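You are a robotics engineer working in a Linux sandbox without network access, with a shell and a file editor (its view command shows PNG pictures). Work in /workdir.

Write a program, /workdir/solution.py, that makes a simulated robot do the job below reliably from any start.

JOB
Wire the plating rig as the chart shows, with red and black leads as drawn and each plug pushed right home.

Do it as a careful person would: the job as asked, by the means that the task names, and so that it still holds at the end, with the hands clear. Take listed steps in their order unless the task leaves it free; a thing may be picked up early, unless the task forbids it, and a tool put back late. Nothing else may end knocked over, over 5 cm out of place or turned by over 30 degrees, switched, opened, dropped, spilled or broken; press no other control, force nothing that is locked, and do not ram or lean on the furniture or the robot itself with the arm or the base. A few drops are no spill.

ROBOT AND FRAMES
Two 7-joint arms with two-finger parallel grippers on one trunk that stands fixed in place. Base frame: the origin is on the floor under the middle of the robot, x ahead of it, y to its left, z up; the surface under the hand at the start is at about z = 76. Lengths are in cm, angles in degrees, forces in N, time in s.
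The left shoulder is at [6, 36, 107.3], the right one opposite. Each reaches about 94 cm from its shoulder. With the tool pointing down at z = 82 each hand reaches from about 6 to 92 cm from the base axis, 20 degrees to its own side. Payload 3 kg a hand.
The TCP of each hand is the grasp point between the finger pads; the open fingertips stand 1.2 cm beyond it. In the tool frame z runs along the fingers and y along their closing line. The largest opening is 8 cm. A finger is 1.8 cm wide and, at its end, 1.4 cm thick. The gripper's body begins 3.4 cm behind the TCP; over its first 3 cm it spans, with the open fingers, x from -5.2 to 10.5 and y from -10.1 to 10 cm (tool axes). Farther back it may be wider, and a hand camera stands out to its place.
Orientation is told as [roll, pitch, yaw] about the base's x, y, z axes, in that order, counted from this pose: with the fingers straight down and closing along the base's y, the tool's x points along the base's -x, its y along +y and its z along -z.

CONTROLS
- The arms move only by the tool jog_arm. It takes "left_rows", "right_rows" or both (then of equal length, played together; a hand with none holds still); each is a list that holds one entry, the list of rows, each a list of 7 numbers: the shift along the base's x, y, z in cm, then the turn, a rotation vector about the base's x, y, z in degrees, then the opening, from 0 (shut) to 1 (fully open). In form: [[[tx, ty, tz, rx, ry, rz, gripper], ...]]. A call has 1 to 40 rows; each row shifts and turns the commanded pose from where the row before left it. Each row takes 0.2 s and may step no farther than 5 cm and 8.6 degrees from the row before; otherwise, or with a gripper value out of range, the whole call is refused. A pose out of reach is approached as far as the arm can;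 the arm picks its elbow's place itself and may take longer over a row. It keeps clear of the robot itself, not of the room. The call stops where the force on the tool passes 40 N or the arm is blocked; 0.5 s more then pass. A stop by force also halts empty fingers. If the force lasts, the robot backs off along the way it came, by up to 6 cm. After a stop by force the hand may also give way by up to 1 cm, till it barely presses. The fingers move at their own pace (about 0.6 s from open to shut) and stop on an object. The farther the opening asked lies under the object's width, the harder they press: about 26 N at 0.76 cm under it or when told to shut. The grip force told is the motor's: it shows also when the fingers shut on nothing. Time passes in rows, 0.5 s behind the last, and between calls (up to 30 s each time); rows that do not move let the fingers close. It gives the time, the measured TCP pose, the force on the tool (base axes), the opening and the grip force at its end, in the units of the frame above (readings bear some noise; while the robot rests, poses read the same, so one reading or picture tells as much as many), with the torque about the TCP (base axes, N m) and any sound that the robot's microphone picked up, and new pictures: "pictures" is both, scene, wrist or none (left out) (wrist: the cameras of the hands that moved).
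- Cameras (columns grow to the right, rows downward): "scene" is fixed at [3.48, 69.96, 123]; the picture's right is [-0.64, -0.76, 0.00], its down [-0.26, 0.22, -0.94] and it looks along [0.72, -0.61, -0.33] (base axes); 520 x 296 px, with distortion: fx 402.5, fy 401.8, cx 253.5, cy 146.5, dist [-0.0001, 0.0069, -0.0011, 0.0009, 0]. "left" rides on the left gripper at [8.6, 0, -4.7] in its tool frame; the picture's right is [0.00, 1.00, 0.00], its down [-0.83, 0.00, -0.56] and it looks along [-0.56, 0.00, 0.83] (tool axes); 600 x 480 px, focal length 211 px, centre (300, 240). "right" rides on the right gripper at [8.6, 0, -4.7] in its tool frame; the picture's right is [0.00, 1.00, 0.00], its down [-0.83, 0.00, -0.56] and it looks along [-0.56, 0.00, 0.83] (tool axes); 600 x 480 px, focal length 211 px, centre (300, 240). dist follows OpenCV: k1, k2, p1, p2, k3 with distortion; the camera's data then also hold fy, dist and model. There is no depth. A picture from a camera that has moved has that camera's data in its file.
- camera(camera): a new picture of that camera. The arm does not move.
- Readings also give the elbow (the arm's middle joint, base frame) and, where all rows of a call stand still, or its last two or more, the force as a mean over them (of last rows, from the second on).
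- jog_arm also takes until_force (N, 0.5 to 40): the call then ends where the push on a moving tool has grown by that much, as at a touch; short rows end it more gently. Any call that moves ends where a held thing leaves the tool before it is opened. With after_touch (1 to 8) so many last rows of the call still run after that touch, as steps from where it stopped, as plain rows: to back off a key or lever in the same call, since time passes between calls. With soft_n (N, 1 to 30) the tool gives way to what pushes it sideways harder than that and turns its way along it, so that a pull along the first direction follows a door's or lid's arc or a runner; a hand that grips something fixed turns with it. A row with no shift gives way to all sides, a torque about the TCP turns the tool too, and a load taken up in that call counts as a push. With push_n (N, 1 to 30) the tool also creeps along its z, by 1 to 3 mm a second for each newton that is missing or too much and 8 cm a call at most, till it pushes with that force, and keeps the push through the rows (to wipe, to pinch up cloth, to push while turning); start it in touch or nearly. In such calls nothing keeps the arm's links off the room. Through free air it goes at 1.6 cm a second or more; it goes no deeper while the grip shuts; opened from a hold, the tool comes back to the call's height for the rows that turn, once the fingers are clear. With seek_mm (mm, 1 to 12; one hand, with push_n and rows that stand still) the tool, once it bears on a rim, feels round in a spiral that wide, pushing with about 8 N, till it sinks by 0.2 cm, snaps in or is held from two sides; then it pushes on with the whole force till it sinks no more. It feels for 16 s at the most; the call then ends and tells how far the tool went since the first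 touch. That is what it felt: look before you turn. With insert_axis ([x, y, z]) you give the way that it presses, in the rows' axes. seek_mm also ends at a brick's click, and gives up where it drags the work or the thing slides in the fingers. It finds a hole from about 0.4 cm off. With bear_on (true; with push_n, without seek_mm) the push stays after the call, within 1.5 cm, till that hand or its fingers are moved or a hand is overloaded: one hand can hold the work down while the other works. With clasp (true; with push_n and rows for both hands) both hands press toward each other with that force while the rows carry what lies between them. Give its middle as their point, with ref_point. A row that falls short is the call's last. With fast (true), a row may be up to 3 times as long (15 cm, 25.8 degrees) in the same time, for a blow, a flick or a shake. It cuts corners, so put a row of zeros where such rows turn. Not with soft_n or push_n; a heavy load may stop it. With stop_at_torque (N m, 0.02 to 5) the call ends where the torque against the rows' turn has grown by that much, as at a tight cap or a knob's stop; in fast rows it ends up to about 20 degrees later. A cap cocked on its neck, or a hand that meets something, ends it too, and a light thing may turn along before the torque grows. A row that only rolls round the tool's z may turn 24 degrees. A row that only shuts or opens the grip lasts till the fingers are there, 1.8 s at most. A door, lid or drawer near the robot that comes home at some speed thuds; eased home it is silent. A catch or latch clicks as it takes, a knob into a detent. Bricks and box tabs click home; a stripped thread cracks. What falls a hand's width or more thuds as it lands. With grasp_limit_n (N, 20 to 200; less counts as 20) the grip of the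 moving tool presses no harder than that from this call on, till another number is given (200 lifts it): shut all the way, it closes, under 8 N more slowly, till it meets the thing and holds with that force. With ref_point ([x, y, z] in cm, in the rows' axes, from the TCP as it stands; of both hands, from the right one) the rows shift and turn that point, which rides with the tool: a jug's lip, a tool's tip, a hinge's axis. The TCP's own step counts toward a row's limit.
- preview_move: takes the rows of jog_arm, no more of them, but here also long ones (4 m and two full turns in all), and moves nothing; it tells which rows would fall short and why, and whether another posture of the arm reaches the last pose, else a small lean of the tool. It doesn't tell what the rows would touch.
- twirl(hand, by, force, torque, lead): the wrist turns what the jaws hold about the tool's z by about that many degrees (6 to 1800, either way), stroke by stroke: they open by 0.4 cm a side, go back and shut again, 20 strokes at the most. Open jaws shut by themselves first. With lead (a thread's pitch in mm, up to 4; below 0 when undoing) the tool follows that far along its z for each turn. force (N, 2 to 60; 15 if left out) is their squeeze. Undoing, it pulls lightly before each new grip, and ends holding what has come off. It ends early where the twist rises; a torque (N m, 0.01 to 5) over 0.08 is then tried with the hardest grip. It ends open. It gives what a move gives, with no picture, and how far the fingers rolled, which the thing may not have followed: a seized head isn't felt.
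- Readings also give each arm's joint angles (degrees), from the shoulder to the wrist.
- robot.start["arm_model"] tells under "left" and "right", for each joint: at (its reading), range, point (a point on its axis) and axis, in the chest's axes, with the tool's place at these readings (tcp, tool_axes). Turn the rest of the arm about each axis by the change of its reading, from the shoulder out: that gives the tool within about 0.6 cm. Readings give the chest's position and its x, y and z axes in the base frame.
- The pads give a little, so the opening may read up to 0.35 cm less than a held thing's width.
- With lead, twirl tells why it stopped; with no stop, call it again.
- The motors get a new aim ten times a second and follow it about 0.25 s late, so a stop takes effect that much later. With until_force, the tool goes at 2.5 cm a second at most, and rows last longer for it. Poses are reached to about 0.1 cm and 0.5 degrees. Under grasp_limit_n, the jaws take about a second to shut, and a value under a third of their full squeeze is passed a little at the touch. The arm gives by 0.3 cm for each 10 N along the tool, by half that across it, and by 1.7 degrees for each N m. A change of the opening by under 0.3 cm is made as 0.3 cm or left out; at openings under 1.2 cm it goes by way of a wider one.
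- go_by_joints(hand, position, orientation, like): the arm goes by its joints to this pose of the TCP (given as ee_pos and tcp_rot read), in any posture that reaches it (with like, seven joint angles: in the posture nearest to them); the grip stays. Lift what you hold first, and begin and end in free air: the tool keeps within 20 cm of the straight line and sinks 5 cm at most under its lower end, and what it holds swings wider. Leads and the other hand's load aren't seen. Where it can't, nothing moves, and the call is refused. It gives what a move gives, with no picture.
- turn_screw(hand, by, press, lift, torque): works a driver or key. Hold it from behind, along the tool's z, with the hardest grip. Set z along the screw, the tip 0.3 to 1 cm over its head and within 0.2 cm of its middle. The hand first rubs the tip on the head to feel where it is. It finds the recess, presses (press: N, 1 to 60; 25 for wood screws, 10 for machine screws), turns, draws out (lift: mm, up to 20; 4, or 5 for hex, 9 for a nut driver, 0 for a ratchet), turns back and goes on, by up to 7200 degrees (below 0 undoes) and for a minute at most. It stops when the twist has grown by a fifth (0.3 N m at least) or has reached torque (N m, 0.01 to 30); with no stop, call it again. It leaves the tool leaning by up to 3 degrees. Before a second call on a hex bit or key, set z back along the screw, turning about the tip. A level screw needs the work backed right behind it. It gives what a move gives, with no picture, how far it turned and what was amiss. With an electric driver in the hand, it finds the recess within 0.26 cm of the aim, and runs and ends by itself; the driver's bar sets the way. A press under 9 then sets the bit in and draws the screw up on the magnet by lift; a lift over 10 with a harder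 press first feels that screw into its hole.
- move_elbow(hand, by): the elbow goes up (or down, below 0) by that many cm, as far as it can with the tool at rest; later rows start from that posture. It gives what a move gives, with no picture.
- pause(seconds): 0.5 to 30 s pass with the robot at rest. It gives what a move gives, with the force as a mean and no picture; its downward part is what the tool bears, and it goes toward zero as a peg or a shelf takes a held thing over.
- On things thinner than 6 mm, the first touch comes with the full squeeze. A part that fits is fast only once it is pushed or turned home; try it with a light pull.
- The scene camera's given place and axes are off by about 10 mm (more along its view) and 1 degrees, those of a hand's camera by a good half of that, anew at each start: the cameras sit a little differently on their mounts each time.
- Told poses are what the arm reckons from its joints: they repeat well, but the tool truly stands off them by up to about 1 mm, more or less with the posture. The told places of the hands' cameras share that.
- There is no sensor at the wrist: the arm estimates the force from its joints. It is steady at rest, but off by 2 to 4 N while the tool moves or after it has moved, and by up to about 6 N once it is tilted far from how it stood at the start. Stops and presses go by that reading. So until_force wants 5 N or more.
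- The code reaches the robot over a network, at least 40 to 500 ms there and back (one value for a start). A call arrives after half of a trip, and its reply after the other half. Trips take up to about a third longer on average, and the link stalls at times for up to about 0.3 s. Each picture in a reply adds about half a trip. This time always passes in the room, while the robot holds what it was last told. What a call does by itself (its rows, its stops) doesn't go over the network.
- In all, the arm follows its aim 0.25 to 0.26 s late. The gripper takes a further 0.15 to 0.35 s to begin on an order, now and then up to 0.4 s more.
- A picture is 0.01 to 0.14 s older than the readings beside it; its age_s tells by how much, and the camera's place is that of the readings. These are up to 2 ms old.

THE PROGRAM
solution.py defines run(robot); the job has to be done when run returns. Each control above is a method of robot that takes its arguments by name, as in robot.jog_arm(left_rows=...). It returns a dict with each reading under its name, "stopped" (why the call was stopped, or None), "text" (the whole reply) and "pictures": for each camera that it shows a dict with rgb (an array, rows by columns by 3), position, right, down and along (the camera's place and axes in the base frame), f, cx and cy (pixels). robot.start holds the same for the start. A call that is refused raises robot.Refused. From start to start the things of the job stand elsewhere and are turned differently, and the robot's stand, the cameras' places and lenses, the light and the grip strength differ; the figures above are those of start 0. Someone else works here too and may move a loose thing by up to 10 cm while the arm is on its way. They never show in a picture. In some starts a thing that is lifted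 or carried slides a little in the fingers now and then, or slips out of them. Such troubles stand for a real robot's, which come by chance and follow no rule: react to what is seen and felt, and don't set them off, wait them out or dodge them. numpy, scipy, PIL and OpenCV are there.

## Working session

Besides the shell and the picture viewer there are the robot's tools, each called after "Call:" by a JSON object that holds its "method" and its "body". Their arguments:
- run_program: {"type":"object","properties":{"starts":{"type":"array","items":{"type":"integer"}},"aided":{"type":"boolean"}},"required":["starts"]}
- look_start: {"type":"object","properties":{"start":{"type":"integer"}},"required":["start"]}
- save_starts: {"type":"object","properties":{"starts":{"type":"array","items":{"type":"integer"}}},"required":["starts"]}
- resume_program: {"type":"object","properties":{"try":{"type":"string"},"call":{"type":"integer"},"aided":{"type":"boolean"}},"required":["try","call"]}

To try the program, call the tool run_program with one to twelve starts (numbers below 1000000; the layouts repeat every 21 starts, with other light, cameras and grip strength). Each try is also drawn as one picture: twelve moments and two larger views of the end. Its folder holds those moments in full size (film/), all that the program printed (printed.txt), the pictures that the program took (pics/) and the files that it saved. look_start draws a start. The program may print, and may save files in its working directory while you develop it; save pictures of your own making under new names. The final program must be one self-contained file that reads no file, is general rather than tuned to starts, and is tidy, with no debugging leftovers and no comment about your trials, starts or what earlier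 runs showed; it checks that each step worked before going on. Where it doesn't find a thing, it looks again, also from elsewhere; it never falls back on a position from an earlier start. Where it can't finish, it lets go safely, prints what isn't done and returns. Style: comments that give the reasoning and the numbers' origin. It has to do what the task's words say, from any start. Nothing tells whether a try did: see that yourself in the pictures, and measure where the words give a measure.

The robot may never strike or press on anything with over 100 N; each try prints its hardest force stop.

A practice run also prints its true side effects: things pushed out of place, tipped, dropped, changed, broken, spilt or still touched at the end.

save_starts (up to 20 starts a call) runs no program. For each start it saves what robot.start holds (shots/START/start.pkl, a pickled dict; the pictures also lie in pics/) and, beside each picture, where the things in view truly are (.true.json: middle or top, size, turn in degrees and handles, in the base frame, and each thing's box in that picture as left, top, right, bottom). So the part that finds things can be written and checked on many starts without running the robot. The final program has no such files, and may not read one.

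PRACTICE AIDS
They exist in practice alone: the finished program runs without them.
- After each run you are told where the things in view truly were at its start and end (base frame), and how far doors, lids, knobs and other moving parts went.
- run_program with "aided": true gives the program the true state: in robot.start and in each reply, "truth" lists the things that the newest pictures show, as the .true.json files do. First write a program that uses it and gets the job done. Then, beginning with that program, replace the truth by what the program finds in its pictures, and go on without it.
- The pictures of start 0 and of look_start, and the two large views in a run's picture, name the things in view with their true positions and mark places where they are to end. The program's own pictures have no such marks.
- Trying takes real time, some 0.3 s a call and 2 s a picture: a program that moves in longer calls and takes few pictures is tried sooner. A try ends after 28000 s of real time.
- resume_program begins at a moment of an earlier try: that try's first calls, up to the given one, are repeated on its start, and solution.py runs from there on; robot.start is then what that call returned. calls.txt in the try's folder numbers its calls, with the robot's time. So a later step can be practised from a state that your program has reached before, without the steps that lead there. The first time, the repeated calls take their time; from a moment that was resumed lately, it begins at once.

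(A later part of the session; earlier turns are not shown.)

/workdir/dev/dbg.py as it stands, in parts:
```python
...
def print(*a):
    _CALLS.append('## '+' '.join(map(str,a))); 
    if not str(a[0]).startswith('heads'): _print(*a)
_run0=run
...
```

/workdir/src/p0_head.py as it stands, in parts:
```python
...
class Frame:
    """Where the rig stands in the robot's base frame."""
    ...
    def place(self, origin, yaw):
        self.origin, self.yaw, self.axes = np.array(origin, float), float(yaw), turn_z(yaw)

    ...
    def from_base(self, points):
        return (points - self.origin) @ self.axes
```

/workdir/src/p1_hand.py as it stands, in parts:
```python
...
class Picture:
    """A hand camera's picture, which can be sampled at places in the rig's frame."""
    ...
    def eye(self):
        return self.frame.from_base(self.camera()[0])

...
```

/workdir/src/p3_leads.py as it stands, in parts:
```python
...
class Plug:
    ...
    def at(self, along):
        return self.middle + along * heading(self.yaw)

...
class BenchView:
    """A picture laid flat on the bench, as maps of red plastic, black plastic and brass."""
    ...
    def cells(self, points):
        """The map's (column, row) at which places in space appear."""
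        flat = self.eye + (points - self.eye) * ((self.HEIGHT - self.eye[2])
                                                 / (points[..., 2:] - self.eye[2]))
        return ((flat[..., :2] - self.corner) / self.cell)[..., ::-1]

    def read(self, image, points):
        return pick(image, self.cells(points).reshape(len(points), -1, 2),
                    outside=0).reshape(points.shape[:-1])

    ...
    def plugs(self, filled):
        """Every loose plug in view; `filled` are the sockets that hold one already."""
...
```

Call:
{"method": "run_program", "body": {"starts": [0,2,10,20], "aided": true}}

```text
start 0: the program ran to its end; ended at 427 s after 214 calls; force stops 1, the hardest at 40 N; side effects: none; picture: runs/007_start0/film.png
truly, at the start (base frame, cm): red lead middle [62.9, -3.1, 76.3]; red plug middle [63.1, 17.1, 76.6], turned 179.0 degrees; red plug middle [62.8, -23.3, 76.6], turned 0.0 degrees; black lead middle [67.1, 8.1, 76.3]; black plug middle [68.5, 28.3, 76.6], turned 168.0 degrees; black plug middle [65.8, -12.1, 76.6], turned 4.0 degrees; red lead middle [67.9, -2.6, 76.3]; red plug middle [68.8, 17.5, 76.6], turned 177.0 degrees; red plug middle [67.3, -22.8, 76.6], turned -2.0 degrees; black lead middle [72.6, 6.7, 76.3]; black plug middle [72.9, 26.9, 76.6], turned -2.0 degrees; black plug middle [72.3, -13.4, 76.6], turned 178.0 degrees; red lead middle [71.9, -0.9, 76.6]; red plug middle [76.6, 18.7, 76.6], turned 165.0 degrees; red plug middle [70.5, -20.9, 76.6], turned 3.0 degrees
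truly, at the end (base frame, cm): red lead middle [71.0, 58.5, 76.3]; red plug middle [67.4, 38.7, 76.6], turned 169.0 degrees; black lead middle [67.7, 32.9, 76.3]; black plug middle [70.5, 52.9, 76.7], turned -10.0 degrees; black plug middle [66.0, 12.7, 76.7], turned 177.0 degrees; red lead middle [69.6, 59.1, 76.3]; red plug middle [66.0, 39.3, 76.7], turned -10.0 degrees; black lead middle [67.5, 65.2, 76.4]; black plug middle [71.1, 45.6, 76.7], turned -2.0 degrees; red lead middle [68.6, 32.9, 76.6]; red plug middle [71.9, 52.5, 76.8], turned 167.0 degrees; red plug middle [68.3, 12.7, 76.7], turned 0.0 degrees; plating rig middle [82.8, 3.0, 81.1], turned -90.0 degrees; right wing nut middle [98.0, -6.0, 81.1], turned to -0.0 degrees (shut 0.0, open 1440.0); left wing nut middle [98.0, 2.0, 81.1], turned to -0.0 degrees (shut 0.0, open 1440.0); stud board middle [98.0, -2.0, 79.4], turned -90.0 degrees
truly, parts that move: right wing nut turns from 0 (shut) to 1440 (open) degrees: -0 at the start, -0 to -0 on the way, -0 at the end; left wing nut turns from 0 (shut) to 1440 (open) degrees: -0 at the start, -0 to -0 on the way, -0 at the end
 the black plug at (-12.1, 24.9) in the lane at -12.0 False 22.0 [-12.   80.9   1.6  90.   22. ]
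laying the red plug at (-10.3, 41.6) in the lane at -16.0 False 22.0 [-16.   80.9   1.6  90.   22. ]
trouble: the red plug at (-10.3, 41.6) is no longer there
laying the red plug at (-10.4, 40.9) in the lane at -16.0 False 22.0 [-16.   80.9   1.6  90.   22. ]
trouble: the red plug at (-10.4, 40.9) is no longer there
laying the red plug at (-10.4, 41.0) in the lane at -16.0 False 22.0 [-16.   80.9   1.6  90.   22. ]
trouble: the red plug at (-10.4, 41.0) is no longer there
laying the red plug at (-10.4, 40.7) in the lane at -16.0 False 22.0 [-16.   80.9   1.6  90.   22. ]
trouble: the red plug at (-10.4, 40.7) is no longer there
laying the red plug at (-10.4, 40.3) in the lane at -16.0 False 22.0 [-16.   80.9   1.6  90.   22. ]
trouble: the red plug at (-10.4, 40.3) is no longer there
laying the red plug at (-10.5, 40.4) in the lane at -16.0 False 22.0 [-16.   80.9   1.6  90.   22. ]
trouble: the red plug at (-10.5, 40.4) is no longer there
laying the red plug at (-10.4, 40.4) in the lane at -16.0 False 22.0 [-16.   80.9   1.6  90.   22. ]
trouble: the red plug at (-10.4, 40.4) is no longer there
laying the red plug at (-10.4, 40.7) in the lane at -16.0 False 22.0 [-16.   80.9   1.6  90.   22. ]
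trouble: the red plug at (-10.4, 40.7) is no longer there
laying the red plug at (-10.4, 40.7) in the lane at -16.0 False 22.0 [-16.   80.9   1.6  90.   22. ]
trouble: the red plug at (-10.4, 40.7) is no longer there
laying the red plug at (-10.5, 40.6) in the lane at -16.0 False 22.0 [-16.   80.9   1.6  90.   22. ]
trouble: the red plug at (-10.5, 40.6) is no longer there
laying the red plug at (-10.4, 40.7) in the lane at -16.0 False 22.0 [-16.   80.9   1.6  90.   22. ]
trouble: the red plug at (-10.4, 40.7) is no longer there
laying the red plug at (-10.4, 40.6) in the lane at -16.0 False 22.0 [-16.   80.9   1.6  90.   22. ]
trouble: the red plug at (-10.4, 40.6) is no longer there
laying the red plug at (-10.4, 40.6) in the lane at -16.0 False 22.0 [-16.   80.9   1.6  90.   22. ]
trouble: the red plug at (-10.4, 40.6) is no longer there
laying the red plug at (-10.1, 42.2) in the lane at -16.0 False 22.0 [-16.   80.9   1.6  90.   22. ]
trouble: the red plug at (-10.1, 42.2) is no longer there
laying the red plug at (-9.8, 42.9) in the lane at -16.0 False 22.0 [-16.   80.9   1.6  90.   22. ]
trouble: a finger came down on something beside the red plug at (-9.8, 42.9)

start 2: the program ran to its end; ended at 370 s after 240 calls; force stops 0; side effects: none; picture: runs/007_start2/film.png
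truly, at the start (base frame, cm): red lead middle [62.7, -3.2, 76.3]; red plug middle [61.6, 17.0, 76.6], turned -177.0 degrees; red plug middle [63.9, -23.3, 76.6], turned 4.0 degrees; black lead middle [67.5, 10.1, 76.3]; black plug middle [68.1, 30.3, 76.6], turned 127.0 degrees; black plug middle [66.9, -10.1, 76.6], turned 38.0 degrees; red lead middle [68.8, -2.0, 76.3]; red plug middle [70.7, 18.1, 76.6], turned -12.0 degrees; red plug middle [68.5, -22.2, 76.6], turned 180.0 degrees; black lead middle [72.8, 8.0, 76.3]; black plug middle [73.7, 28.2, 76.6], turned 168.0 degrees; black plug middle [72.0, -12.1, 76.6], turned 10.0 degrees; red lead middle [75.6, -2.4, 76.3]; red plug middle [75.5, 17.8, 76.6], turned 180.0 degrees; red plug middle [75.8, -22.6, 76.6], turned 1.0 degrees
truly, at the end (base frame, cm): red lead middle [70.9, 57.4, 76.3]; red plug middle [75.0, 77.2, 76.7], turned -13.0 degrees; red plug middle [67.3, 37.5, 76.7], turned 167.0 degrees; black lead middle [65.5, 22.6, 76.5]; black plug middle [69.7, 42.2, 76.7], turned 167.0 degrees; black plug middle [65.8, 2.6, 76.7], turned 4.0 degrees; red lead middle [65.7, -2.2, 76.3]; red plug middle [65.2, 17.9, 76.6], turned 177.0 degrees; red plug middle [68.8, -22.1, 76.7], turned 11.0 degrees; black lead middle [68.8, 65.1, 76.4]; black plug middle [67.2, 85.2, 76.6], turned 1.0 degrees; black plug middle [71.2, 45.1, 76.6], turned -173.0 degrees; red lead middle [69.0, -2.1, 76.3]; red plug middle [66.7, 17.5, 76.6], turned 169.0 degrees; red plug middle [75.8, -21.0, 76.7], turned 25.0 degrees; steel blank middle [92.0, 68.0, 76.5], turned -90.0 degrees
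on something beside the red plug at (-13.1, 14.9)
laying the red plug at (-13.8, 4.4) in the lane at -8.0 True 0.0 [ -8.   75.7   1.3 -90.    0. ]
trouble: the fingers shut to 0.56 cm on the red plug at (-13.8, 4.4)
laying the red plug at (-13.6, 4.0) in the lane at -8.0 True 0.0 [ -8.   75.7   1.3 -90.    0. ]
trouble: the fingers shut to 0.56 cm on the red plug at (-13.6, 4.0)
laying the red plug at (-12.4, 14.5) in the lane at -8.0 False 22.0 [-8.  74.9  1.6 90.  22. ]
trouble: a finger came down on something beside the red plug at (-12.4, 14.5)
laying the red plug at (-12.2, 14.6) in the lane at -8.0 False 22.0 [-8.  74.9  1.6 90.  22. ]
trouble: a finger came down on something beside the red plug at (-12.2, 14.6)
laying the red plug at (-12.2, 14.4) in the lane at -8.0 False 22.0 [-8.  74.9  1.6 90.  22. ]
trouble: a finger came down on something beside the red plug at (-12.2, 14.4)
laying the red plug at (-13.7, 14.9) in the lane at -8.0 False 0.0 [-8.  74.9  1.3 90.   0. ]
trouble: a finger came down on something beside the red plug at (-13.7, 14.9)
laying the red plug at (-13.4, 3.6) in the lane at -8.0 True 0.0 [ -8.   75.7   1.3 -90.    0. ]
trouble: the fingers shut to 0.43 cm on the red plug at (-13.4, 3.6)
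laying the red plug at (-13.8, 3.6) in the lane at -8.0 True 0.0 [ -8.   75.7   1.3 -90.    0. ]
trouble: the red plug at (-13.8, 3.6) is no longer there
laying the red plug at (-13.8, 3.7) in the lane at -8.0 True 0.0 [ -8.   75.7   1.3 -90.    0. ]
trouble: the red plug at (-13.8, 3.7) is no longer there
laying the red plug at (-13.6, 7.5) in the lane at -8.0 True 0.0 [ -8.   75.7   1.3 -90.    0. ]
trouble: the red plug at (-13.6, 7.5) is no longer there
laying the red plug at (-13.6, 7.6) in the lane at -8.0 True 0.0 [ -8.   75.7   1.3 -90.    0. ]
trouble: the fingers shut to 0.47 cm on the red plug at (-13.6, 7.6)
laying the red plug at (-12.2, 14.5) in the lane at -8.0 False 22.0 [-8.  74.9  1.6 90.  22. ]
trouble: a finger came down on something beside the red plug at (-12.2, 14.5)
laying the red plug at (-13.8, 14.9) in the lane at -8.0 False 0.0 [-8.  74.9  1.3 90.   0. ]
trouble: the red plug at (-13.8, 14.9) is no longer there
laying the red plug at (-13.7, 8.7) in the lane at -8.0 True 0.0 [ -8.   75.7   1.3 -90.    0. ]
trouble: the red plug at (-13.7, 8.7) is no longer there
laying the red plug at (-13.7, 5.0) in the lane at -8.0 True 0.0 [ -8.   75.7   1.3 -90.    0. ]
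trouble: the red plug at (-13.7, 5.0) is no longer there

start 10: the program ran to its end; ended at 291 s after 178 calls; force stops 0; side effects: none; picture: runs/007_start10/film.png
truly, at the start (base frame, cm): red lead middle [68.8, -9.6, 76.4]; red plug middle [62.8, 9.6, 76.6], turned -164.0 degrees; red plug middle [70.5, -29.4, 76.6], turned -7.0 degrees; black lead middle [65.0, 12.4, 76.5]; black plug middle [66.3, 32.6, 76.6], turned 180.0 degrees; black plug middle [62.3, -7.6, 76.6], turned -14.0 degrees; red lead middle [67.8, 3.7, 76.3]; red plug middle [68.0, 23.8, 76.6], turned 178.0 degrees; red plug middle [64.3, -16.0, 76.6], turned -19.0 degrees; black lead middle [75.4, 6.6, 76.3]; black plug middle [74.3, 26.8, 76.6], turned -174.0 degrees; black plug middle [76.7, -13.5, 76.6], turned 6.0 degrees; red lead middle [72.2, -2.0, 76.4]; red plug middle [62.8, 15.2, 76.7], turned -131.0 degrees; red plug middle [75.9, -21.6, 76.6], turned 5.0 degrees; plating rig middle [82.8, 3.0, 81.1], turned -90.0 degrees
truly, at the end (base frame, cm): red lead middle [64.9, 33.0, 76.3]; red plug middle [67.8, 13.7, 76.7], turned 26.0 degrees; black plug middle [63.6, 45.3, 76.7], turned -26.0 degrees; red lead middle [66.8, 4.1, 76.3]; red plug middle [64.5, 24.0, 76.8], turned -167.0 degrees; red plug middle [65.0, -15.9, 76.7], turned -15.0 degrees; black lead middle [72.5, 8.3, 76.3]; black plug middle [65.6, 27.2, 76.7], turned -174.0 degrees; black plug middle [76.7, -11.4, 76.7], turned 15.0 degrees; red lead middle [64.3, 32.1, 76.6]; red plug middle [69.6, 13.8, 76.7], turned -96.0 degrees; plating rig middle [82.8, 3.0, 81.1], turned -90.0 degrees; right wing nut middle [98.0, -6.0, 81.1], turned to -0.0 degrees (shut 0.0, open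 1440.0); left wing nut middle [98.0, 2.0, 81.1], turned to -0.0 degrees (shut 0.0, open 1440.0); stud board middle [98.0, -2.0, 79.4], turned -90.0 degrees; caliper jaw middle [86.1, -34.3, 77.0], slid to -0.0 (shut 0.0, open 13.0)
truly, parts that move: caliper jaw slides from 0 (shut) to 130 (open) mm: -0 at the start, -0 to -0 on the way, -0 at the end; right wing nut turns from 0 (shut) to 1440 (open) degrees: -0 at the start, -0 to -0 on the way, -0 at the end; left wing nut turns from 0 (shut) to 1440 (open) degrees: -0 at the start, -0 to -0 on the way, -0 at the end
e: the red plug at (-16.1, 49.5) is no longer there
laying the red plug at (-16.1, 49.6) in the lane at -4.0 False 22.0 [-4.  74.9  1.6 90.  22. ]
trouble: the red plug at (-16.1, 49.6) is no longer there
laying the red plug at (-16.1, 49.6) in the lane at -4.0 False 22.0 [-4.  74.9  1.6 90.  22. ]
trouble: the red plug at (-16.1, 49.6) is no longer there
laying the red plug at (-16.1, 49.5) in the lane at -4.0 False 22.0 [-4.  74.9  1.6 90.  22. ]
trouble: the red plug at (-16.1, 49.5) is no longer there
laying the red plug at (-16.1, 49.6) in the lane at -4.0 False 22.0 [-4.  74.9  1.6 90.  22. ]
trouble: the red plug at (-16.1, 49.6) is no longer there
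laying the red plug at (-16.1, 49.5) in the lane at -4.0 False 22.0 [-4.  74.9  1.6 90.  22. ]
trouble: the red plug at (-16.1, 49.5) is no longer there
laying the red plug at (-16.1, 49.5) in the lane at -4.0 False 22.0 [-4.  74.9  1.6 90.  22. ]
trouble: the red plug at (-16.1, 49.5) is no longer there
laying the red plug at (-16.1, 49.6) in the lane at -4.0 False 22.0 [-4.  74.9  1.6 90.  22. ]
trouble: the red plug at (-16.1, 49.6) is no longer there
laying the red plug at (-16.1, 49.6) in the lane at -4.0 False 22.0 [-4.  74.9  1.6 90.  22. ]
trouble: the red plug at (-16.1, 49.6) is no longer there
laying the red plug at (-16.1, 49.6) in the lane at -4.0 False 22.0 [-4.  74.9  1.6 90.  22. ]
trouble: the red plug at (-16.1, 49.6) is no longer there
laying the red plug at (-16.1, 49.5) in the lane at -4.0 False 22.0 [-4.  74.9  1.6 90.  22. ]
trouble: the red plug at (-16.1, 49.5) is no longer there
laying the red plug at (-16.1, 49.5) in the lane at -4.0 False 22.0 [-4.  74.9  1.6 90.  22. ]
trouble: the red plug at (-16.1, 49.5) is no longer there
laying the red plug at (-16.2, 49.6) in the lane at -4.0 False 22.0 [-4.  74.9  1.6 90.  22. ]
trouble: the red plug at (-16.2, 49.6) is no longer there
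laying the red plug at (-16.2, 49.6) in the lane at -4.0 False 22.0 [-4.  74.9  1.6 90.  22. ]
trouble: the red plug at (-16.2, 49.6) is no longer there
laying the red plug at (-16.2, 49.6) in the lane at -4.0 False 22.0 [-4.  74.9  1.6 90.  22. ]
trouble: the red plug at (-16.2, 49.6) is no longer there
laying the red plug at (-16.1, 49.5) in the lane at -4.0 False 22.0 [-4.  74.9  1.6 90.  22. ]
trouble: the red plug at (-16.1, 49.5) is no longer there
laying the red plug at (-16.1, 49.5) in the lane at -4.0 False 22.0 [-4.  74.9  1.6 90.  22. ]
trouble: the red plug at (-16.1, 49.5) is no longer there

start 20: the program ran to its end; ended at 168 s after 97 calls; force stops 0; side effects: none; picture: runs/007_start20/film.png
truly, at the start (base frame, cm): red lead middle [62.3, -12.0, 76.3]; red plug middle [62.9, 8.2, 76.6], turned 178.0 degrees; red plug middle [61.9, -32.2, 76.6], turned -1.0 degrees; black lead middle [65.7, -5.2, 76.3]; black plug middle [66.0, 15.0, 76.6], turned 175.0 degrees; black plug middle [65.4, -25.4, 76.6], turned 3.0 degrees; red lead middle [75.1, -0.7, 76.4]; red plug middle [75.1, 19.5, 76.6], turned -180.0 degrees; red plug middle [76.7, -20.8, 76.6], turned 7.0 degrees; black lead middle [71.7, -4.0, 76.3]; black plug middle [71.7, 16.2, 76.6], turned 176.0 degrees; black plug middle [71.7, -24.2, 76.6], turned 4.0 degrees; red lead middle [75.4, -9.8, 76.3]; red plug middle [76.3, 10.0, 76.6], turned -171.0 degrees; red plug middle [74.8, -29.6, 76.6], turned 12.0 degrees; plating rig middle [82.8, -7.0, 81.1], turned -90.0 degrees
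truly, at the end (base frame, cm): red lead middle [74.0, 49.3, 76.3]; red plug middle [72.2, 29.2, 76.7], turned 145.0 degrees; black lead middle [66.8, 54.8, 76.3]; black plug middle [67.0, 34.6, 76.7], turned 19.0 degrees; red lead middle [72.4, 49.2, 76.4]; red plug middle [75.4, 29.3, 76.7], turned 7.0 degrees; black lead middle [63.1, 54.8, 76.3]; black plug middle [63.7, 34.6, 76.7], turned 24.0 degrees; red lead middle [73.8, 4.1, 76.3]; red plug middle [74.3, 24.2, 76.7], turned 162.0 degrees; red plug middle [74.0, -16.1, 76.7], turned 146.0 degrees; plating rig middle [82.8, -7.0, 81.1], turned -90.0 degrees; right wing nut middle [98.0, -16.0, 81.1], turned to -0.0 degrees (shut 0.0, open 1440.0); left wing nut middle [98.0, -8.0, 81.1], turned to -0.0 degrees (shut 0.0, open 1440.0); stud board middle [98.0, -12.0, 79.4], turned -90.0 degrees; caliper jaw middle [86.1, -44.3, 77.0], slid to -0.0 (shut 0.0, open 13.0)
truly, parts that move: right wing nut turns from 0 (shut) to 1440 (open) degrees: -0 at the start, -0 to -0 on the way, -0 at the end; left wing nut turns from 0 (shut) to 1440 (open) degrees: -0 at the start, -0 to -0 on the way, -0 at the end; caliper jaw slides from 0 (shut) to 130 (open) mm: -0 at the start, -0 to -0 on the way, -0 at the end
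rig at [78.97 -7.   76.19], yaw 0.23; 63 sightings, 0.17 px
laying the red plug at (-16.1, 15.1) in the lane at -4.0 True 0.0 [ -4.   75.7   1.3 -90.    0. ]
laying the black plug at (-13.9, 27.9) in the lane at -12.0 True 0.0 [-12.   81.7   1.3 -90.    0. ]
raking the black plug at (-7.4, 22.9)
laying the black plug at (-14.4, 22.6) in the lane at -16.0 True 0.0 [-16.   81.7   1.3 -90.    0. ]
raking the red plug at (-4.0, 26.3)
laying the red plug at (-15.8, 25.9) in the lane at -8.0 True 0.0 [ -8.   75.7   1.3 -90.    0. ]
```

```bash
cd /workdir; cat > dev/lib.py <<'E'
import pickle,time,json,sys,glob
exec(''.join(open(f).read() for f in sorted(glob.glob('/workdir/src/p*.py'))))
class _H: pass
def load(run):
    L=pickle.load(open('/workdir/runs/%s/log.pkl'%run,'rb')); P=[]
    for l in L:
        p=Picture.__new__(Picture); h=_H(); h.mount=l['mount']; h.side=l['side']; F=Frame(); F.place(l['origin'],l['yaw'])
        p.hand,p.frame,p.data=h,F,l['data']; d=l['data']; p.rgb=np.asarray(d['rgb'],np.float32)
        p.told_axes=np.array([d['right'],d['down'],d['along']],float).T; p.tcp,p.tool,p.width=l['tcp'],l['tool'],l['width']; p.truth=l['truth']; p.log=l
        P.append(p)
    return P
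def flat(p,bounds=None,cell=.125,det=True,filled=()):
    e=p.eye
    if bounds is None: bounds=((-22,4),(e[1]-40,e[1]+40))
    v=BenchView(p,bounds,cell); a=np.clip(v.rgb*140/np.median(v.rgb[v.visible>0]),0,255).astype(np.uint8)[::-1,::-1,::-1].copy()
    H,W=a.shape[:2]
    def px(q): c=v.cells(np.array(q,float)); return (int(W-1-c[0]),int(H-1-c[1]))
    if det:
        for q in v.plugs(filled):
            cv2.line(a,px(q.at(3.2)),px(q.at(5)),(0,255,0),1); cv2.putText(a,'%.2f'%q.score,tuple(np.array(px(q.middle))+[-12,-7]),0,.35,(0,255,255),1)
    for y in range(-40,100,10):
        c=px([bounds[0][0]+.3,y,.4]); cv2.putText(a,str(y),(c[0]-6,c[1]),0,.35,(255,255,0),1)
    return a,v
def grid(ims,cols,out='/workdir/dev/a.png'):
    h=max(i.shape[0] for i in ims); w=max(i.shape[1] for i in ims); rows=(len(ims)+cols-1)//cols
    M=np.zeros((rows*h,cols*w,3),np.uint8)
    for k,i in enumerate(ims): M[(k//cols)*h:(k//cols)*h+i.shape[0],(k%cols)*w:(k%cols)*w+i.shape[1]]=i
    cv2.imwrite(out,M)
def label(a,t): cv2.putText(a,t,(3,12),0,.45,(255,255,255),1); return a
E
cat > dev/sv.py <<'E'
# surveys of a run: sv.py run first last [cols]
exec(open('/workdir/dev/lib.py').read())
P=load(sys.argv[1]); a,b=int(sys.argv[2]),int(sys.argv[3])
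grid([label(flat(p)[0],'#%d'%k) for k,p in enumerate(P) if a<=k<=b and p.tcp[2]>95 and k>7],int(sys.argv[4]) if len(sys.argv)>4 else 2)
E
sed -i "s/    if not str(a\[0\]).startswith('heads'): _print(\*a)/    if str(a[0]).startswith(('RESULT','not done','done')): _print(*a)/" dev/dbg.py
sed -n 1,75p runs/007_start0/trace.txt | cut -c1-200; python3 dev/sv.py 007_start0 8 21
```

```text
left n7 {} -> [-31.08, 49.65, 32.63, -0.38, 0.2] w8.00 F[-1.4, 1.2, 0.9] t3.6  
right n5 {} -> [-10.01, -17.94, 22.01, 0.02, -9.9] w2.58 F[0.8, 2.7, -1.6] t5.8  
look right #0
right n6 {} -> [-10.04, -14.02, 15.01, 40.19, -0.0] w2.58 F[1.6, -0.6, -1.0] t8.7  
look right #1
right n7 {} -> [-8.98, -14.1, 8.03, -0.37, 20.1] w2.58 F[1.6, -1.0, 0.0] t12.1  
look right #2
right n8 {} -> [-10.99, -9.97, 13.94, -39.75, -0.2] w2.58 F[0.7, 0.5, 0.2] t15.4  
look right #3
right n13 {} -> [-31.23, -54.82, 32.09, -0.17, -0.0] w2.58 F[1.1, 1.0, -1.7] t20.6  
left n9 {} -> [-9.93, 17.91, 22.01, 0.53, -10.1] w2.55 F[-0.8, 0.5, 0.2] t23.4  
look left #4
left n6 {} -> [-10.02, 14.1, 14.92, -40.08, 0.1] w2.55 F[-0.1, 1.3, 3.4] t26.5  
look left #5
left n7 {} -> [-8.98, 14.0, 8.06, -0.18, 19.8] w2.55 F[-0.5, 0.9, 0.4] t29.9  
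look left #6
left n7 {} -> [-11.07, 9.99, 13.99, 40.25, 0.2] w2.55 F[0.3, 1.2, 1.3] t33.0  
look left #7
## rig at [78.97  3.03 75.97], yaw -0.05; 61 sightings, 0.14 px
left n6 {} -> [-6.95, 12.02, 22.02, -0.25, -0.0] w2.55 F[-0.1, 0.3, 0.5] t36.1  
look left #8
left n8 {} -> [-7.0, 44.93, 21.96, -0.05, -0.3] w2.55 F[-1.1, 0.3, 0.9] t39.6  
look left #9
## heads: red plug at (-15.9, 13.9) 90 s1.35 c0.00, red plug at (-10.2, 14.4) 88 s1.32 c0.13, red plug at (-2.4, 15.5) 76 s1.29 c0.07, black plug at (-6.2, 23.7) 88 s1.30 c0.00, black plug at (-10.6, 
## laying the red plug at (-15.9, 13.9) in the lane at -4.0 False 0.0 [-4.3 72.9  1.3 75.   0. ]
left n12 {} -> [-15.81, 12.95, 12.46, 90.05, 0.4] w2.55 F[-1.0, 1.3, 0.3] t43.9  
look left #10
left n4 {} -> [-15.81, 12.52, 3.42, 90.25, -0.0] w2.55 F[-1.4, -0.6, 2.0] t46.4  
left n5 {'until_force': 7} -> [-15.93, 12.65, 1.33, 89.85, -0.4] w2.55 F[-0.4, 2.2, 3.3] t48.4  
left n3 {} -> [-15.93, 12.65, 1.33, 89.85, -0.4] w1.20 F[0.1, 1.4, 2.2] t50.3  
left n4 {} -> [-15.97, 12.59, 7.45, 89.75, -0.3] w1.20 F[-0.5, 1.5, -0.1] t52.2  
left n24 {} -> [-4.29, 73.06, 3.33, 75.35, -0.0] w1.20 F[-1.6, -0.7, -0.2] t57.9  
left n4 {'until_force': 7} -> [-4.25, 72.91, 1.52, 74.95, 0.1] w1.20 F[0.4, 1.0, 2.6] t59.7  
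left n3 {} -> [-4.25, 72.91, 1.52, 74.95, 0.1] w2.60 F[0.2, 1.2, 2.5] t61.5  
left n3 {} -> [-4.32, 72.92, 12.47, 74.85, -0.0] w2.60 F[0.5, 1.4, -0.4] t63.1  
left n10 {} -> [-6.94, 44.98, 22.05, -0.25, -0.0] w2.60 F[0.4, 2.4, 2.1] t66.1  
look left #11
left n8 {} -> [-6.98, 12.04, 21.87, -0.05, -0.1] w2.60 F[-1.1, 1.6, 1.5] t69.6  
look left #12
## heads: red plug at (-10.0, 14.5) 86 s1.29 c0.05, red plug at (-2.4, 15.5) 76 s1.30 c0.06, black plug at (-6.2, 23.7) 88 s1.30 c0.00, black plug at (-9.3, 36.3) 86 s1.25 c1.00, red plug at (-6.8, 1.
## raking the red plug at (-10.0, 14.5)
left n6 {} -> [-8.41, 10.59, 3.63, -0.15, 10.0] w0.00 F[-0.7, 1.4, 1.3] t72.8  
left n5 {'until_force': 7} -> [-8.39, 10.61, 1.47, 0.45, 10.0] w1.00 F[-0.9, 0.9, 1.5] t75.0 stopped in row 5 (left hand): the force on the tool passed its limit at 40 N (the readings are from after t
left n5 {} -> [-13.5, 10.62, 1.48, -0.15, 9.9] w0.00 F[0.5, -0.1, 0.6] t77.0  
left n4 {} -> [-13.56, 10.62, 12.49, -0.15, 9.8] w0.00 F[-0.9, 0.6, 1.3] t78.8  
left n3 {} -> [-7.02, 11.96, 22.05, 0.15, 0.2] w2.60 F[-0.9, 1.4, -0.9] t80.4  
look left #13
left n8 {} -> [-6.86, 44.99, 21.95, 0.05, -0.0] w2.60 F[-0.7, -0.3, -0.2] t83.9  
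look left #14
## heads: red plug at (-2.4, 15.5) 76 s1.32 c0.06, red plug at (-14.2, 14.7) 92 s1.30 c0.93, black plug at (-6.1, 23.7) 86 s1.29 c0.00, black plug at (-9.3, 35.6) 74 s1.16 c1.00, red plug at (-6.8, 1.
## raking the black plug at (-6.1, 23.7)
left n9 {} -> [-4.66, 19.75, 3.63, 0.05, 20.0] w0.00 F[-1.4, 0.9, 0.0] t87.6  
left n5 {'until_force': 7} -> [-4.56, 19.83, 1.56, 0.05, 19.9] w0.00 F[-2.7, 0.1, 5.6] t89.6  
left n8 {} -> [-13.5, 19.9, 1.55, 0.15, 20.5] w0.00 F[3.0, 2.0, 4.6] t92.2  
left n4 {} -> [-13.55, 19.86, 12.35, -0.35, 19.7] w0.00 F[-1.1, 0.8, -0.6] t94.0  
left n4 {} -> [-6.95, 11.91, 22.05, 0.05, -0.0] w2.60 F[-1.4, 1.5, -0.2] t95.8  
look left #15
left n8 {} -> [-7.01, 45.03, 21.99, -0.15, -0.1] w2.60 F[-0.4, 0.4, -0.5] t99.3  
look left #16
## heads: red plug at (-14.3, 14.6) 92 s1.35 c1.00, red plug at (-4.3, 15.9) 70 s1.29 c0.00, black plug at (-9.6, 35.4) 62 s1.13 c1.00, black plug at (-13.7, 23.6) 100 s1.06 c1.00
## raking the red plug at (-4.3, 15.9)
left n10 {} -> [-4.31, 11.23, 3.56, 0.15, 20.2] w0.00 F[-1.0, 1.9, 2.3] t103.4  
left n5 {'until_force': 7} -> [-4.22, 11.3, 1.58, 0.35, 19.9] w0.00 F[-1.0, 0.0, 2.9] t105.4  
left n8 {} -> [-13.46, 11.26, 1.53, -0.25, 19.9] w0.00 F[2.3, 1.1, 3.0] t108.0  
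left n4 {} -> [-13.48, 11.39, 12.48, -0.25, 19.8] w0.00 F[-0.6, 1.1, -1.2] t109.8  
left n3 {} -> [-7.03, 11.94, 21.97, 0.05, -0.1] w2.60 F[-1.7, 1.2, 1.9] t111.5  
look left #17
left n8 {} -> [-7.02, 44.91, 22.04, -0.05, -0.0] w2.60 F[0.4, -0.2, 0.5] t114.9  
look left #18
## heads: red plug at (-15.4, 14.4) 94 s1.33 c1.00, red plug at (-13.6, 16.7) 86 s1.33 c1.00, black plug at (-12.9, 23.9) 78 s1.12 c1.00, black plug at (-9.6, 35.4) 64 s1.10 c1.00, red plug at (-13.1,
## laying the red plug at (-15.4, 14.4) in the lane at -8.0 False 0.0 [-8.  74.9  1.3 90.   0. ]
left n12 {} -> [-15.21, 13.45, 12.46, 94.65, 0.2] w2.60 F[-2.3, 1.5, 2.1] t119.1  
look left #19
left n4 {} -> [-15.32, 13.18, 3.37, 93.75, 0.1] w2.60 F[-1.3, 0.2, 2.4] t121.6  
left n5 {'until_force': 7} -> [-15.27, 13.07, 1.98, 93.75, 0.1] w2.60 F[0.0, 0.9, 4.4] t123.8 stopped in row 5 (left hand): the force on the tool changed by as much as was asked; the commanded pose no
```

View /workdir/dev/a.png

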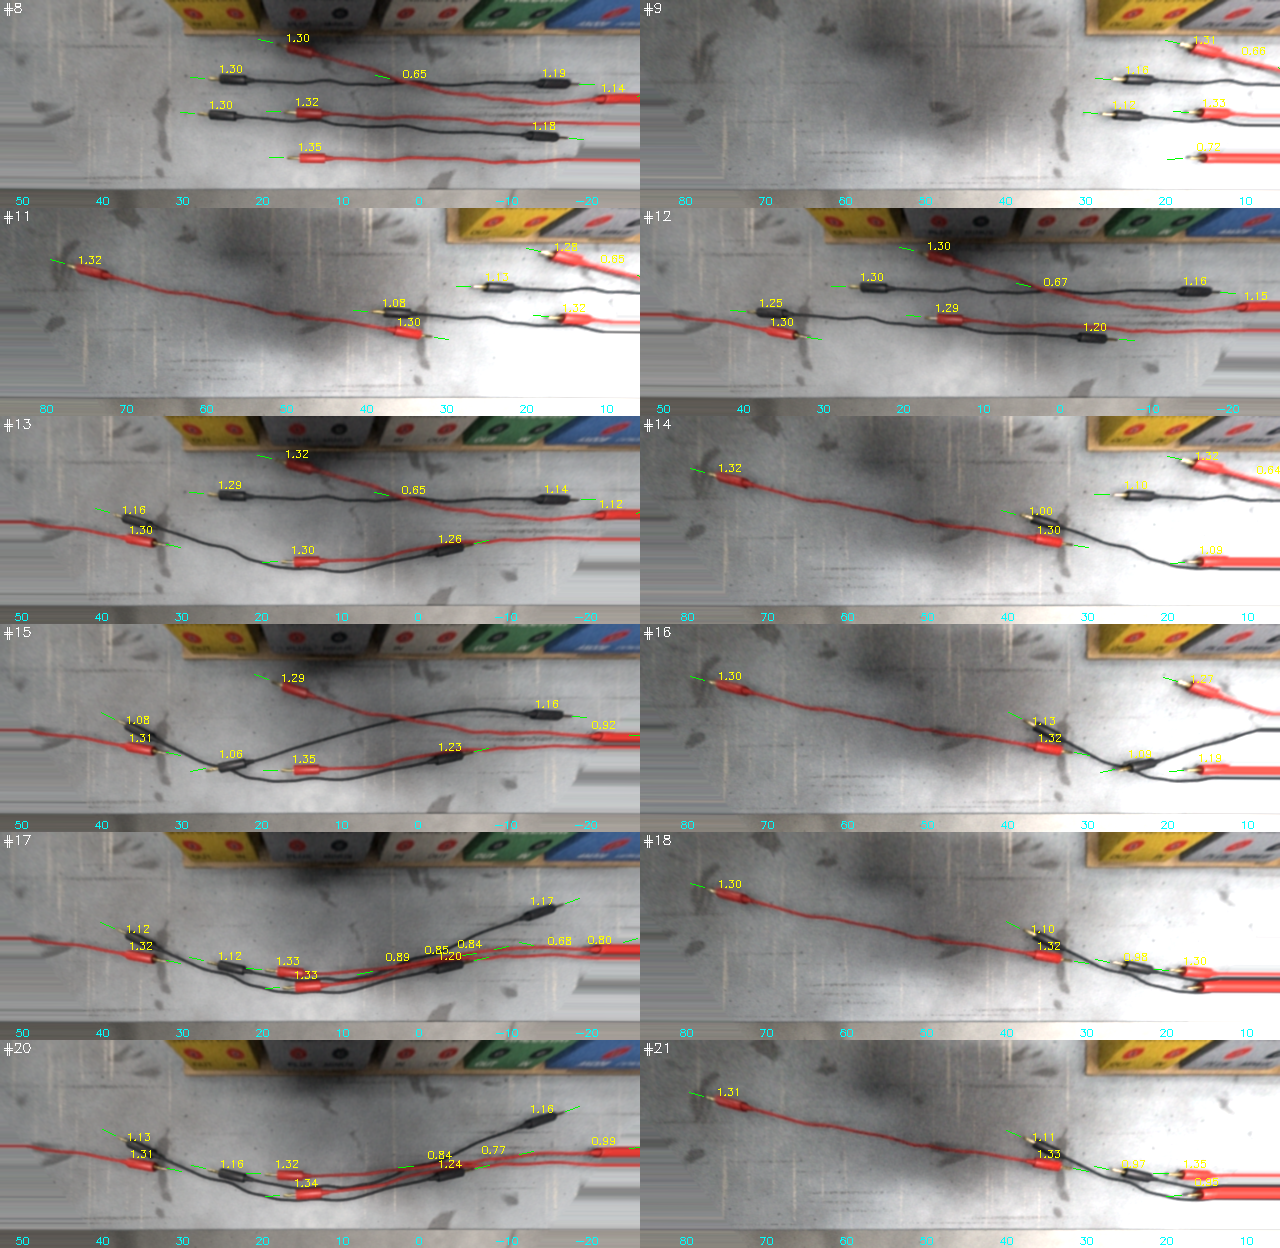

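```bash
cd /workdir; cat > dev/sv2.py <<'E'
# stitched pairs of surveys: sv2.py run [maxn]
exec(open('/workdir/dev/lib.py').read())
ims=[]
for run in sys.argv[1].split(','):
  P=load(run); n=0; k=8
  while k<len(P)-1 and n<int(sys.argv[2]):
    a,b=P[k],P[k+1]
    if a.tcp[2]>95 and b.tcp[2]>95 and abs(a.eye[1]-b.eye[1])>20:
        if a.eye[1]<b.eye[1]: a,b=b,a
        m=(a.eye[1]+b.eye[1])/2
        ims.append(label(np.hstack([flat(a,((-22,3),(m,80)),.17,False)[0],flat(b,((-22,3),(-25,m)),.17,False)[0]]),'%s #%d'%(run[4:],k))); n+=1; k+=2
    else: k+=1
grid(ims,3)
E
python3 dev/sv2.py 007_start2,007_start10,007_start20 6; for s in 2 10; do grep '^##' runs/007_start$s/trace.txt | grep -v heads| head -9 | cut -c1-90; done; grep -n "40 N" runs/007_start0/calls.txt | cut -c1-600; sed -n 34,37p runs/007_start0/calls.txt | cut -c1-400
```

```text
## rig at [79.02  3.12 76.08], yaw -0.03; 58 sightings, 0.15 px
## laying the red plug at (-17.3, 14.1) in the lane at -4.0 False 0.0 [-4.3 72.9  1.3 75. 
## raking the black plug at (-5.4, 24.8)
## laying the black plug at (-15.2, 24.8) in the lane at -12.0 False 0.0 [-12.   80.9   1.
## raking the red plug at (-3.6, 14.6)
## laying the red plug at (-13.8, 3.7) in the lane at -8.0 True 0.0 [ -8.   75.7   1.3 -90
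## trouble: the red plug at (-13.8, 3.7) is no longer there
## laying the red plug at (-13.8, 3.7) in the lane at -8.0 True 0.0 [ -8.   75.7   1.3 -90
## trouble: the red plug at (-13.8, 3.7) is no longer there
## rig at [78.96  3.01 76.15], yaw -0.14; 62 sightings, 0.11 px
## laying the black plug at (-12.8, 29.2) in the lane at -12.0 False 22.0 [-12.   80.9   1
## raking the black plug at (-4.8, 23.5)
## laying the red plug at (-16.1, 49.5) in the lane at -4.0 False 22.0 [-4.  74.9  1.6 90.
## trouble: the red plug at (-16.1, 49.5) is no longer there
## laying the red plug at (-16.1, 49.5) in the lane at -4.0 False 22.0 [-4.  74.9  1.6 90.
## trouble: the red plug at (-16.1, 49.5) is no longer there
## laying the red plug at (-16.1, 49.4) in the lane at -4.0 False 22.0 [-4.  74.9  1.6 90.
## trouble: the red plug at (-16.1, 49.4) is no longer there
34 66.6 s camera
35 69.6 s jog_arm
36 70.1 s camera
37 72.8 s jog_arm
```

View /workdir/dev/a.png

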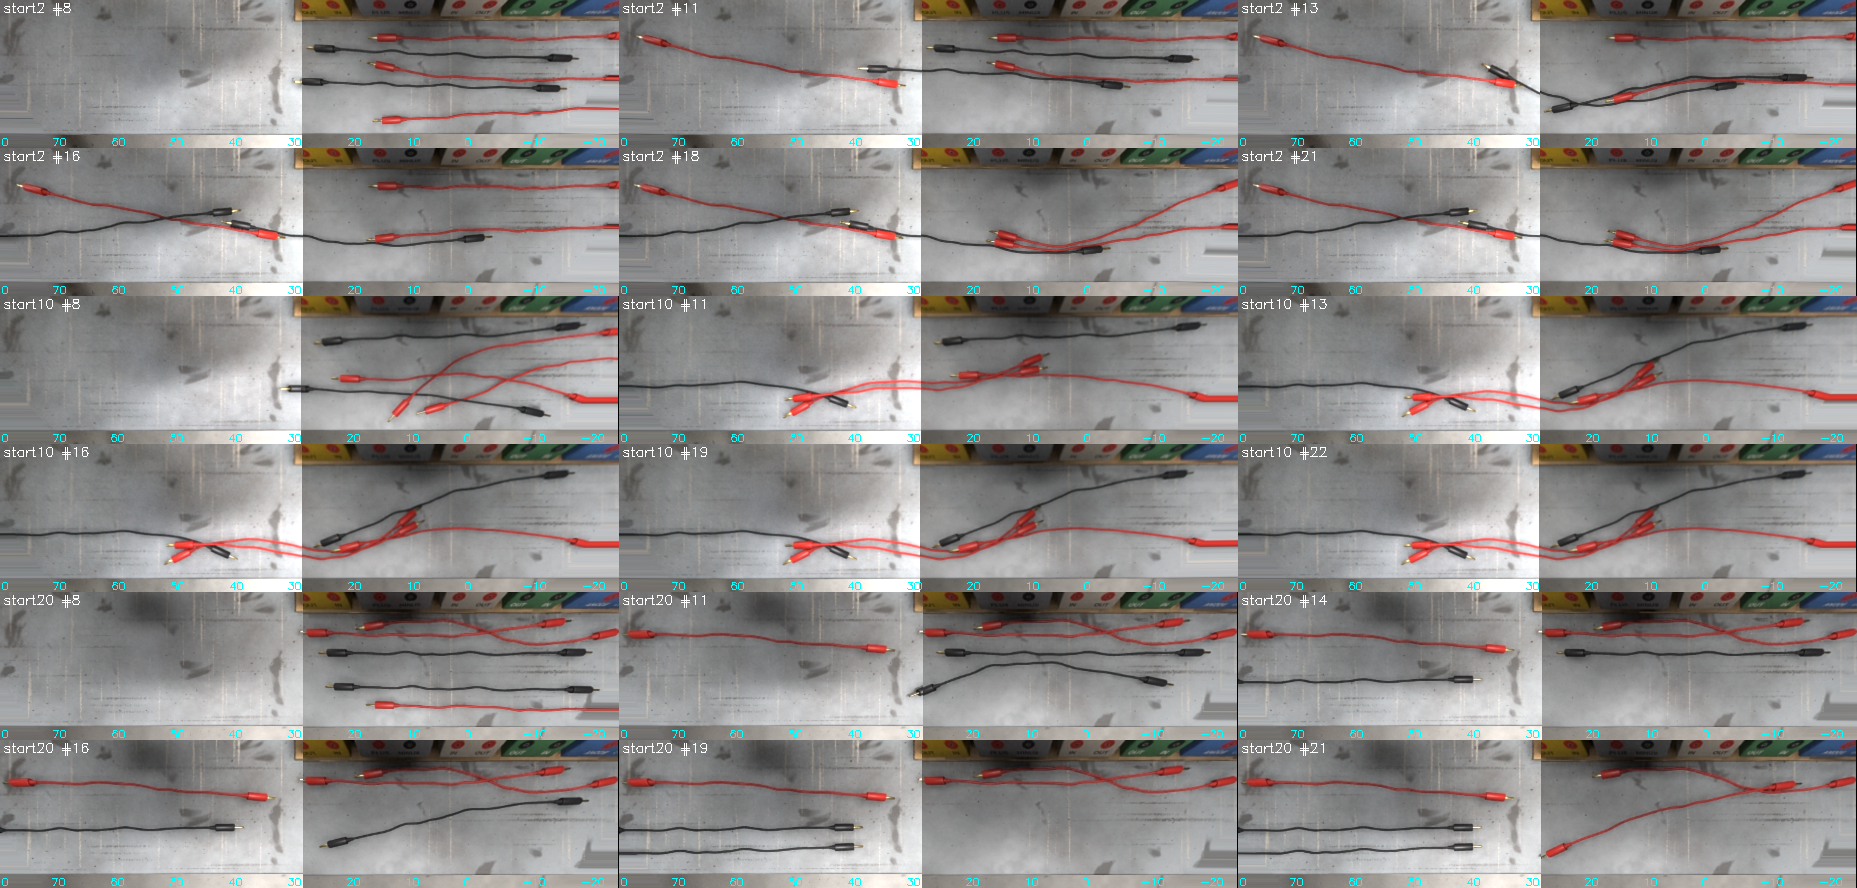

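```bash
cd /workdir; cat > dev/cu.py <<'E'
# close-ups: cu.py run:k,k run:k
exec(open('/workdir/dev/lib.py').read())
ims=[]
for a in sys.argv[1:]:
    run,ks=a.split(':'); P=load(run)
    for k in map(int,ks.split(',')):
        p=P[k]; c=p.frame.from_base(p.tcp)
        im,v=flat(p,((c[0]-8,c[0]+8),(c[1]-9,c[1]+9)),.05)
        ims.append(label(im,'%s #%d'%(run[4:],k)))
grid(ims,5)
E
grep -A1 -B0 "^## laying" runs/007_start10/trace.txt | head -0; grep -n "look\|##" runs/007_start10/trace.txt | sed -n 20,32p | cut -c1-150;  grep -n "look\|##" runs/007_start2/trace.txt | sed -n 28,44p | cut -c1-120; python3 dev/cu.py 007_start10:10,15 007_start0:10,19 007_start2:20
```

```text
49:look left #14
50:## heads: red plug at (-16.1, 49.5) 116 s1.19 c1.00, black plug at (-13.4, 23.9) 112 s1.17 c1.00, red plug at (-14.6, 21.1) 106 s1.02 c1.00
51:## laying the red plug at (-16.1, 49.5) in the lane at -4.0 False 22.0 [-4.  74.9  1.6 90.  22. ]
53:look left #15
54:## trouble: the red plug at (-16.1, 49.5) is no longer there
56:look left #16
58:look left #17
59:## heads: red plug at (-16.1, 49.5) 116 s1.19 c1.00, black plug at (-13.4, 23.9) 112 s1.19 c1.00, red plug at (-14.6, 21.1) 106 s1.02 c1.00
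60:## laying the red plug at (-16.1, 49.5) in the lane at -4.0 False 22.0 [-4.  74.9  1.6 90.  22. ]
62:look left #18
63:## trouble: the red plug at (-16.1, 49.5) is no longer there
65:look left #19
67:look left #20
73:look left #18
75:look left #19
76:## heads: red plug at (-13.1, 15.1) 80 s1.16 c1.00, black plug at (-10.0, 39.6) 80 s0.96 c1.00, red plug at (-13.8, 3
77:## laying the red plug at (-13.8, 3.7) in the lane at -8.0 True 0.0 [ -8.   75.7   1.3 -90.    0. ]
79:look left #20
80:## trouble: the red plug at (-13.8, 3.7) is no longer there
82:look left #21
84:look left #22
85:## heads: red plug at (-13.1, 15.0) 80 s1.15 c1.00, black plug at (-9.9, 39.8) 80 s0.99 c1.00, red plug at (-13.8, 3.
86:## laying the red plug at (-13.8, 3.7) in the lane at -8.0 True 0.0 [ -8.   75.7   1.3 -90.    0. ]
88:look left #23
89:## trouble: the red plug at (-13.8, 3.7) is no longer there
91:look left #24
93:look left #25
94:## heads: red plug at (-13.1, 15.0) 80 s1.15 c1.00, black plug at (-9.9, 39.6) 80 s1.00 c1.00, red plug at (-14.1, 5.
95:## laying the red plug at (-14.1, 5.9) in the lane at -8.0 True 0.0 [ -8.   75.7   1.3 -90.    0. ]
97:look left #26
```

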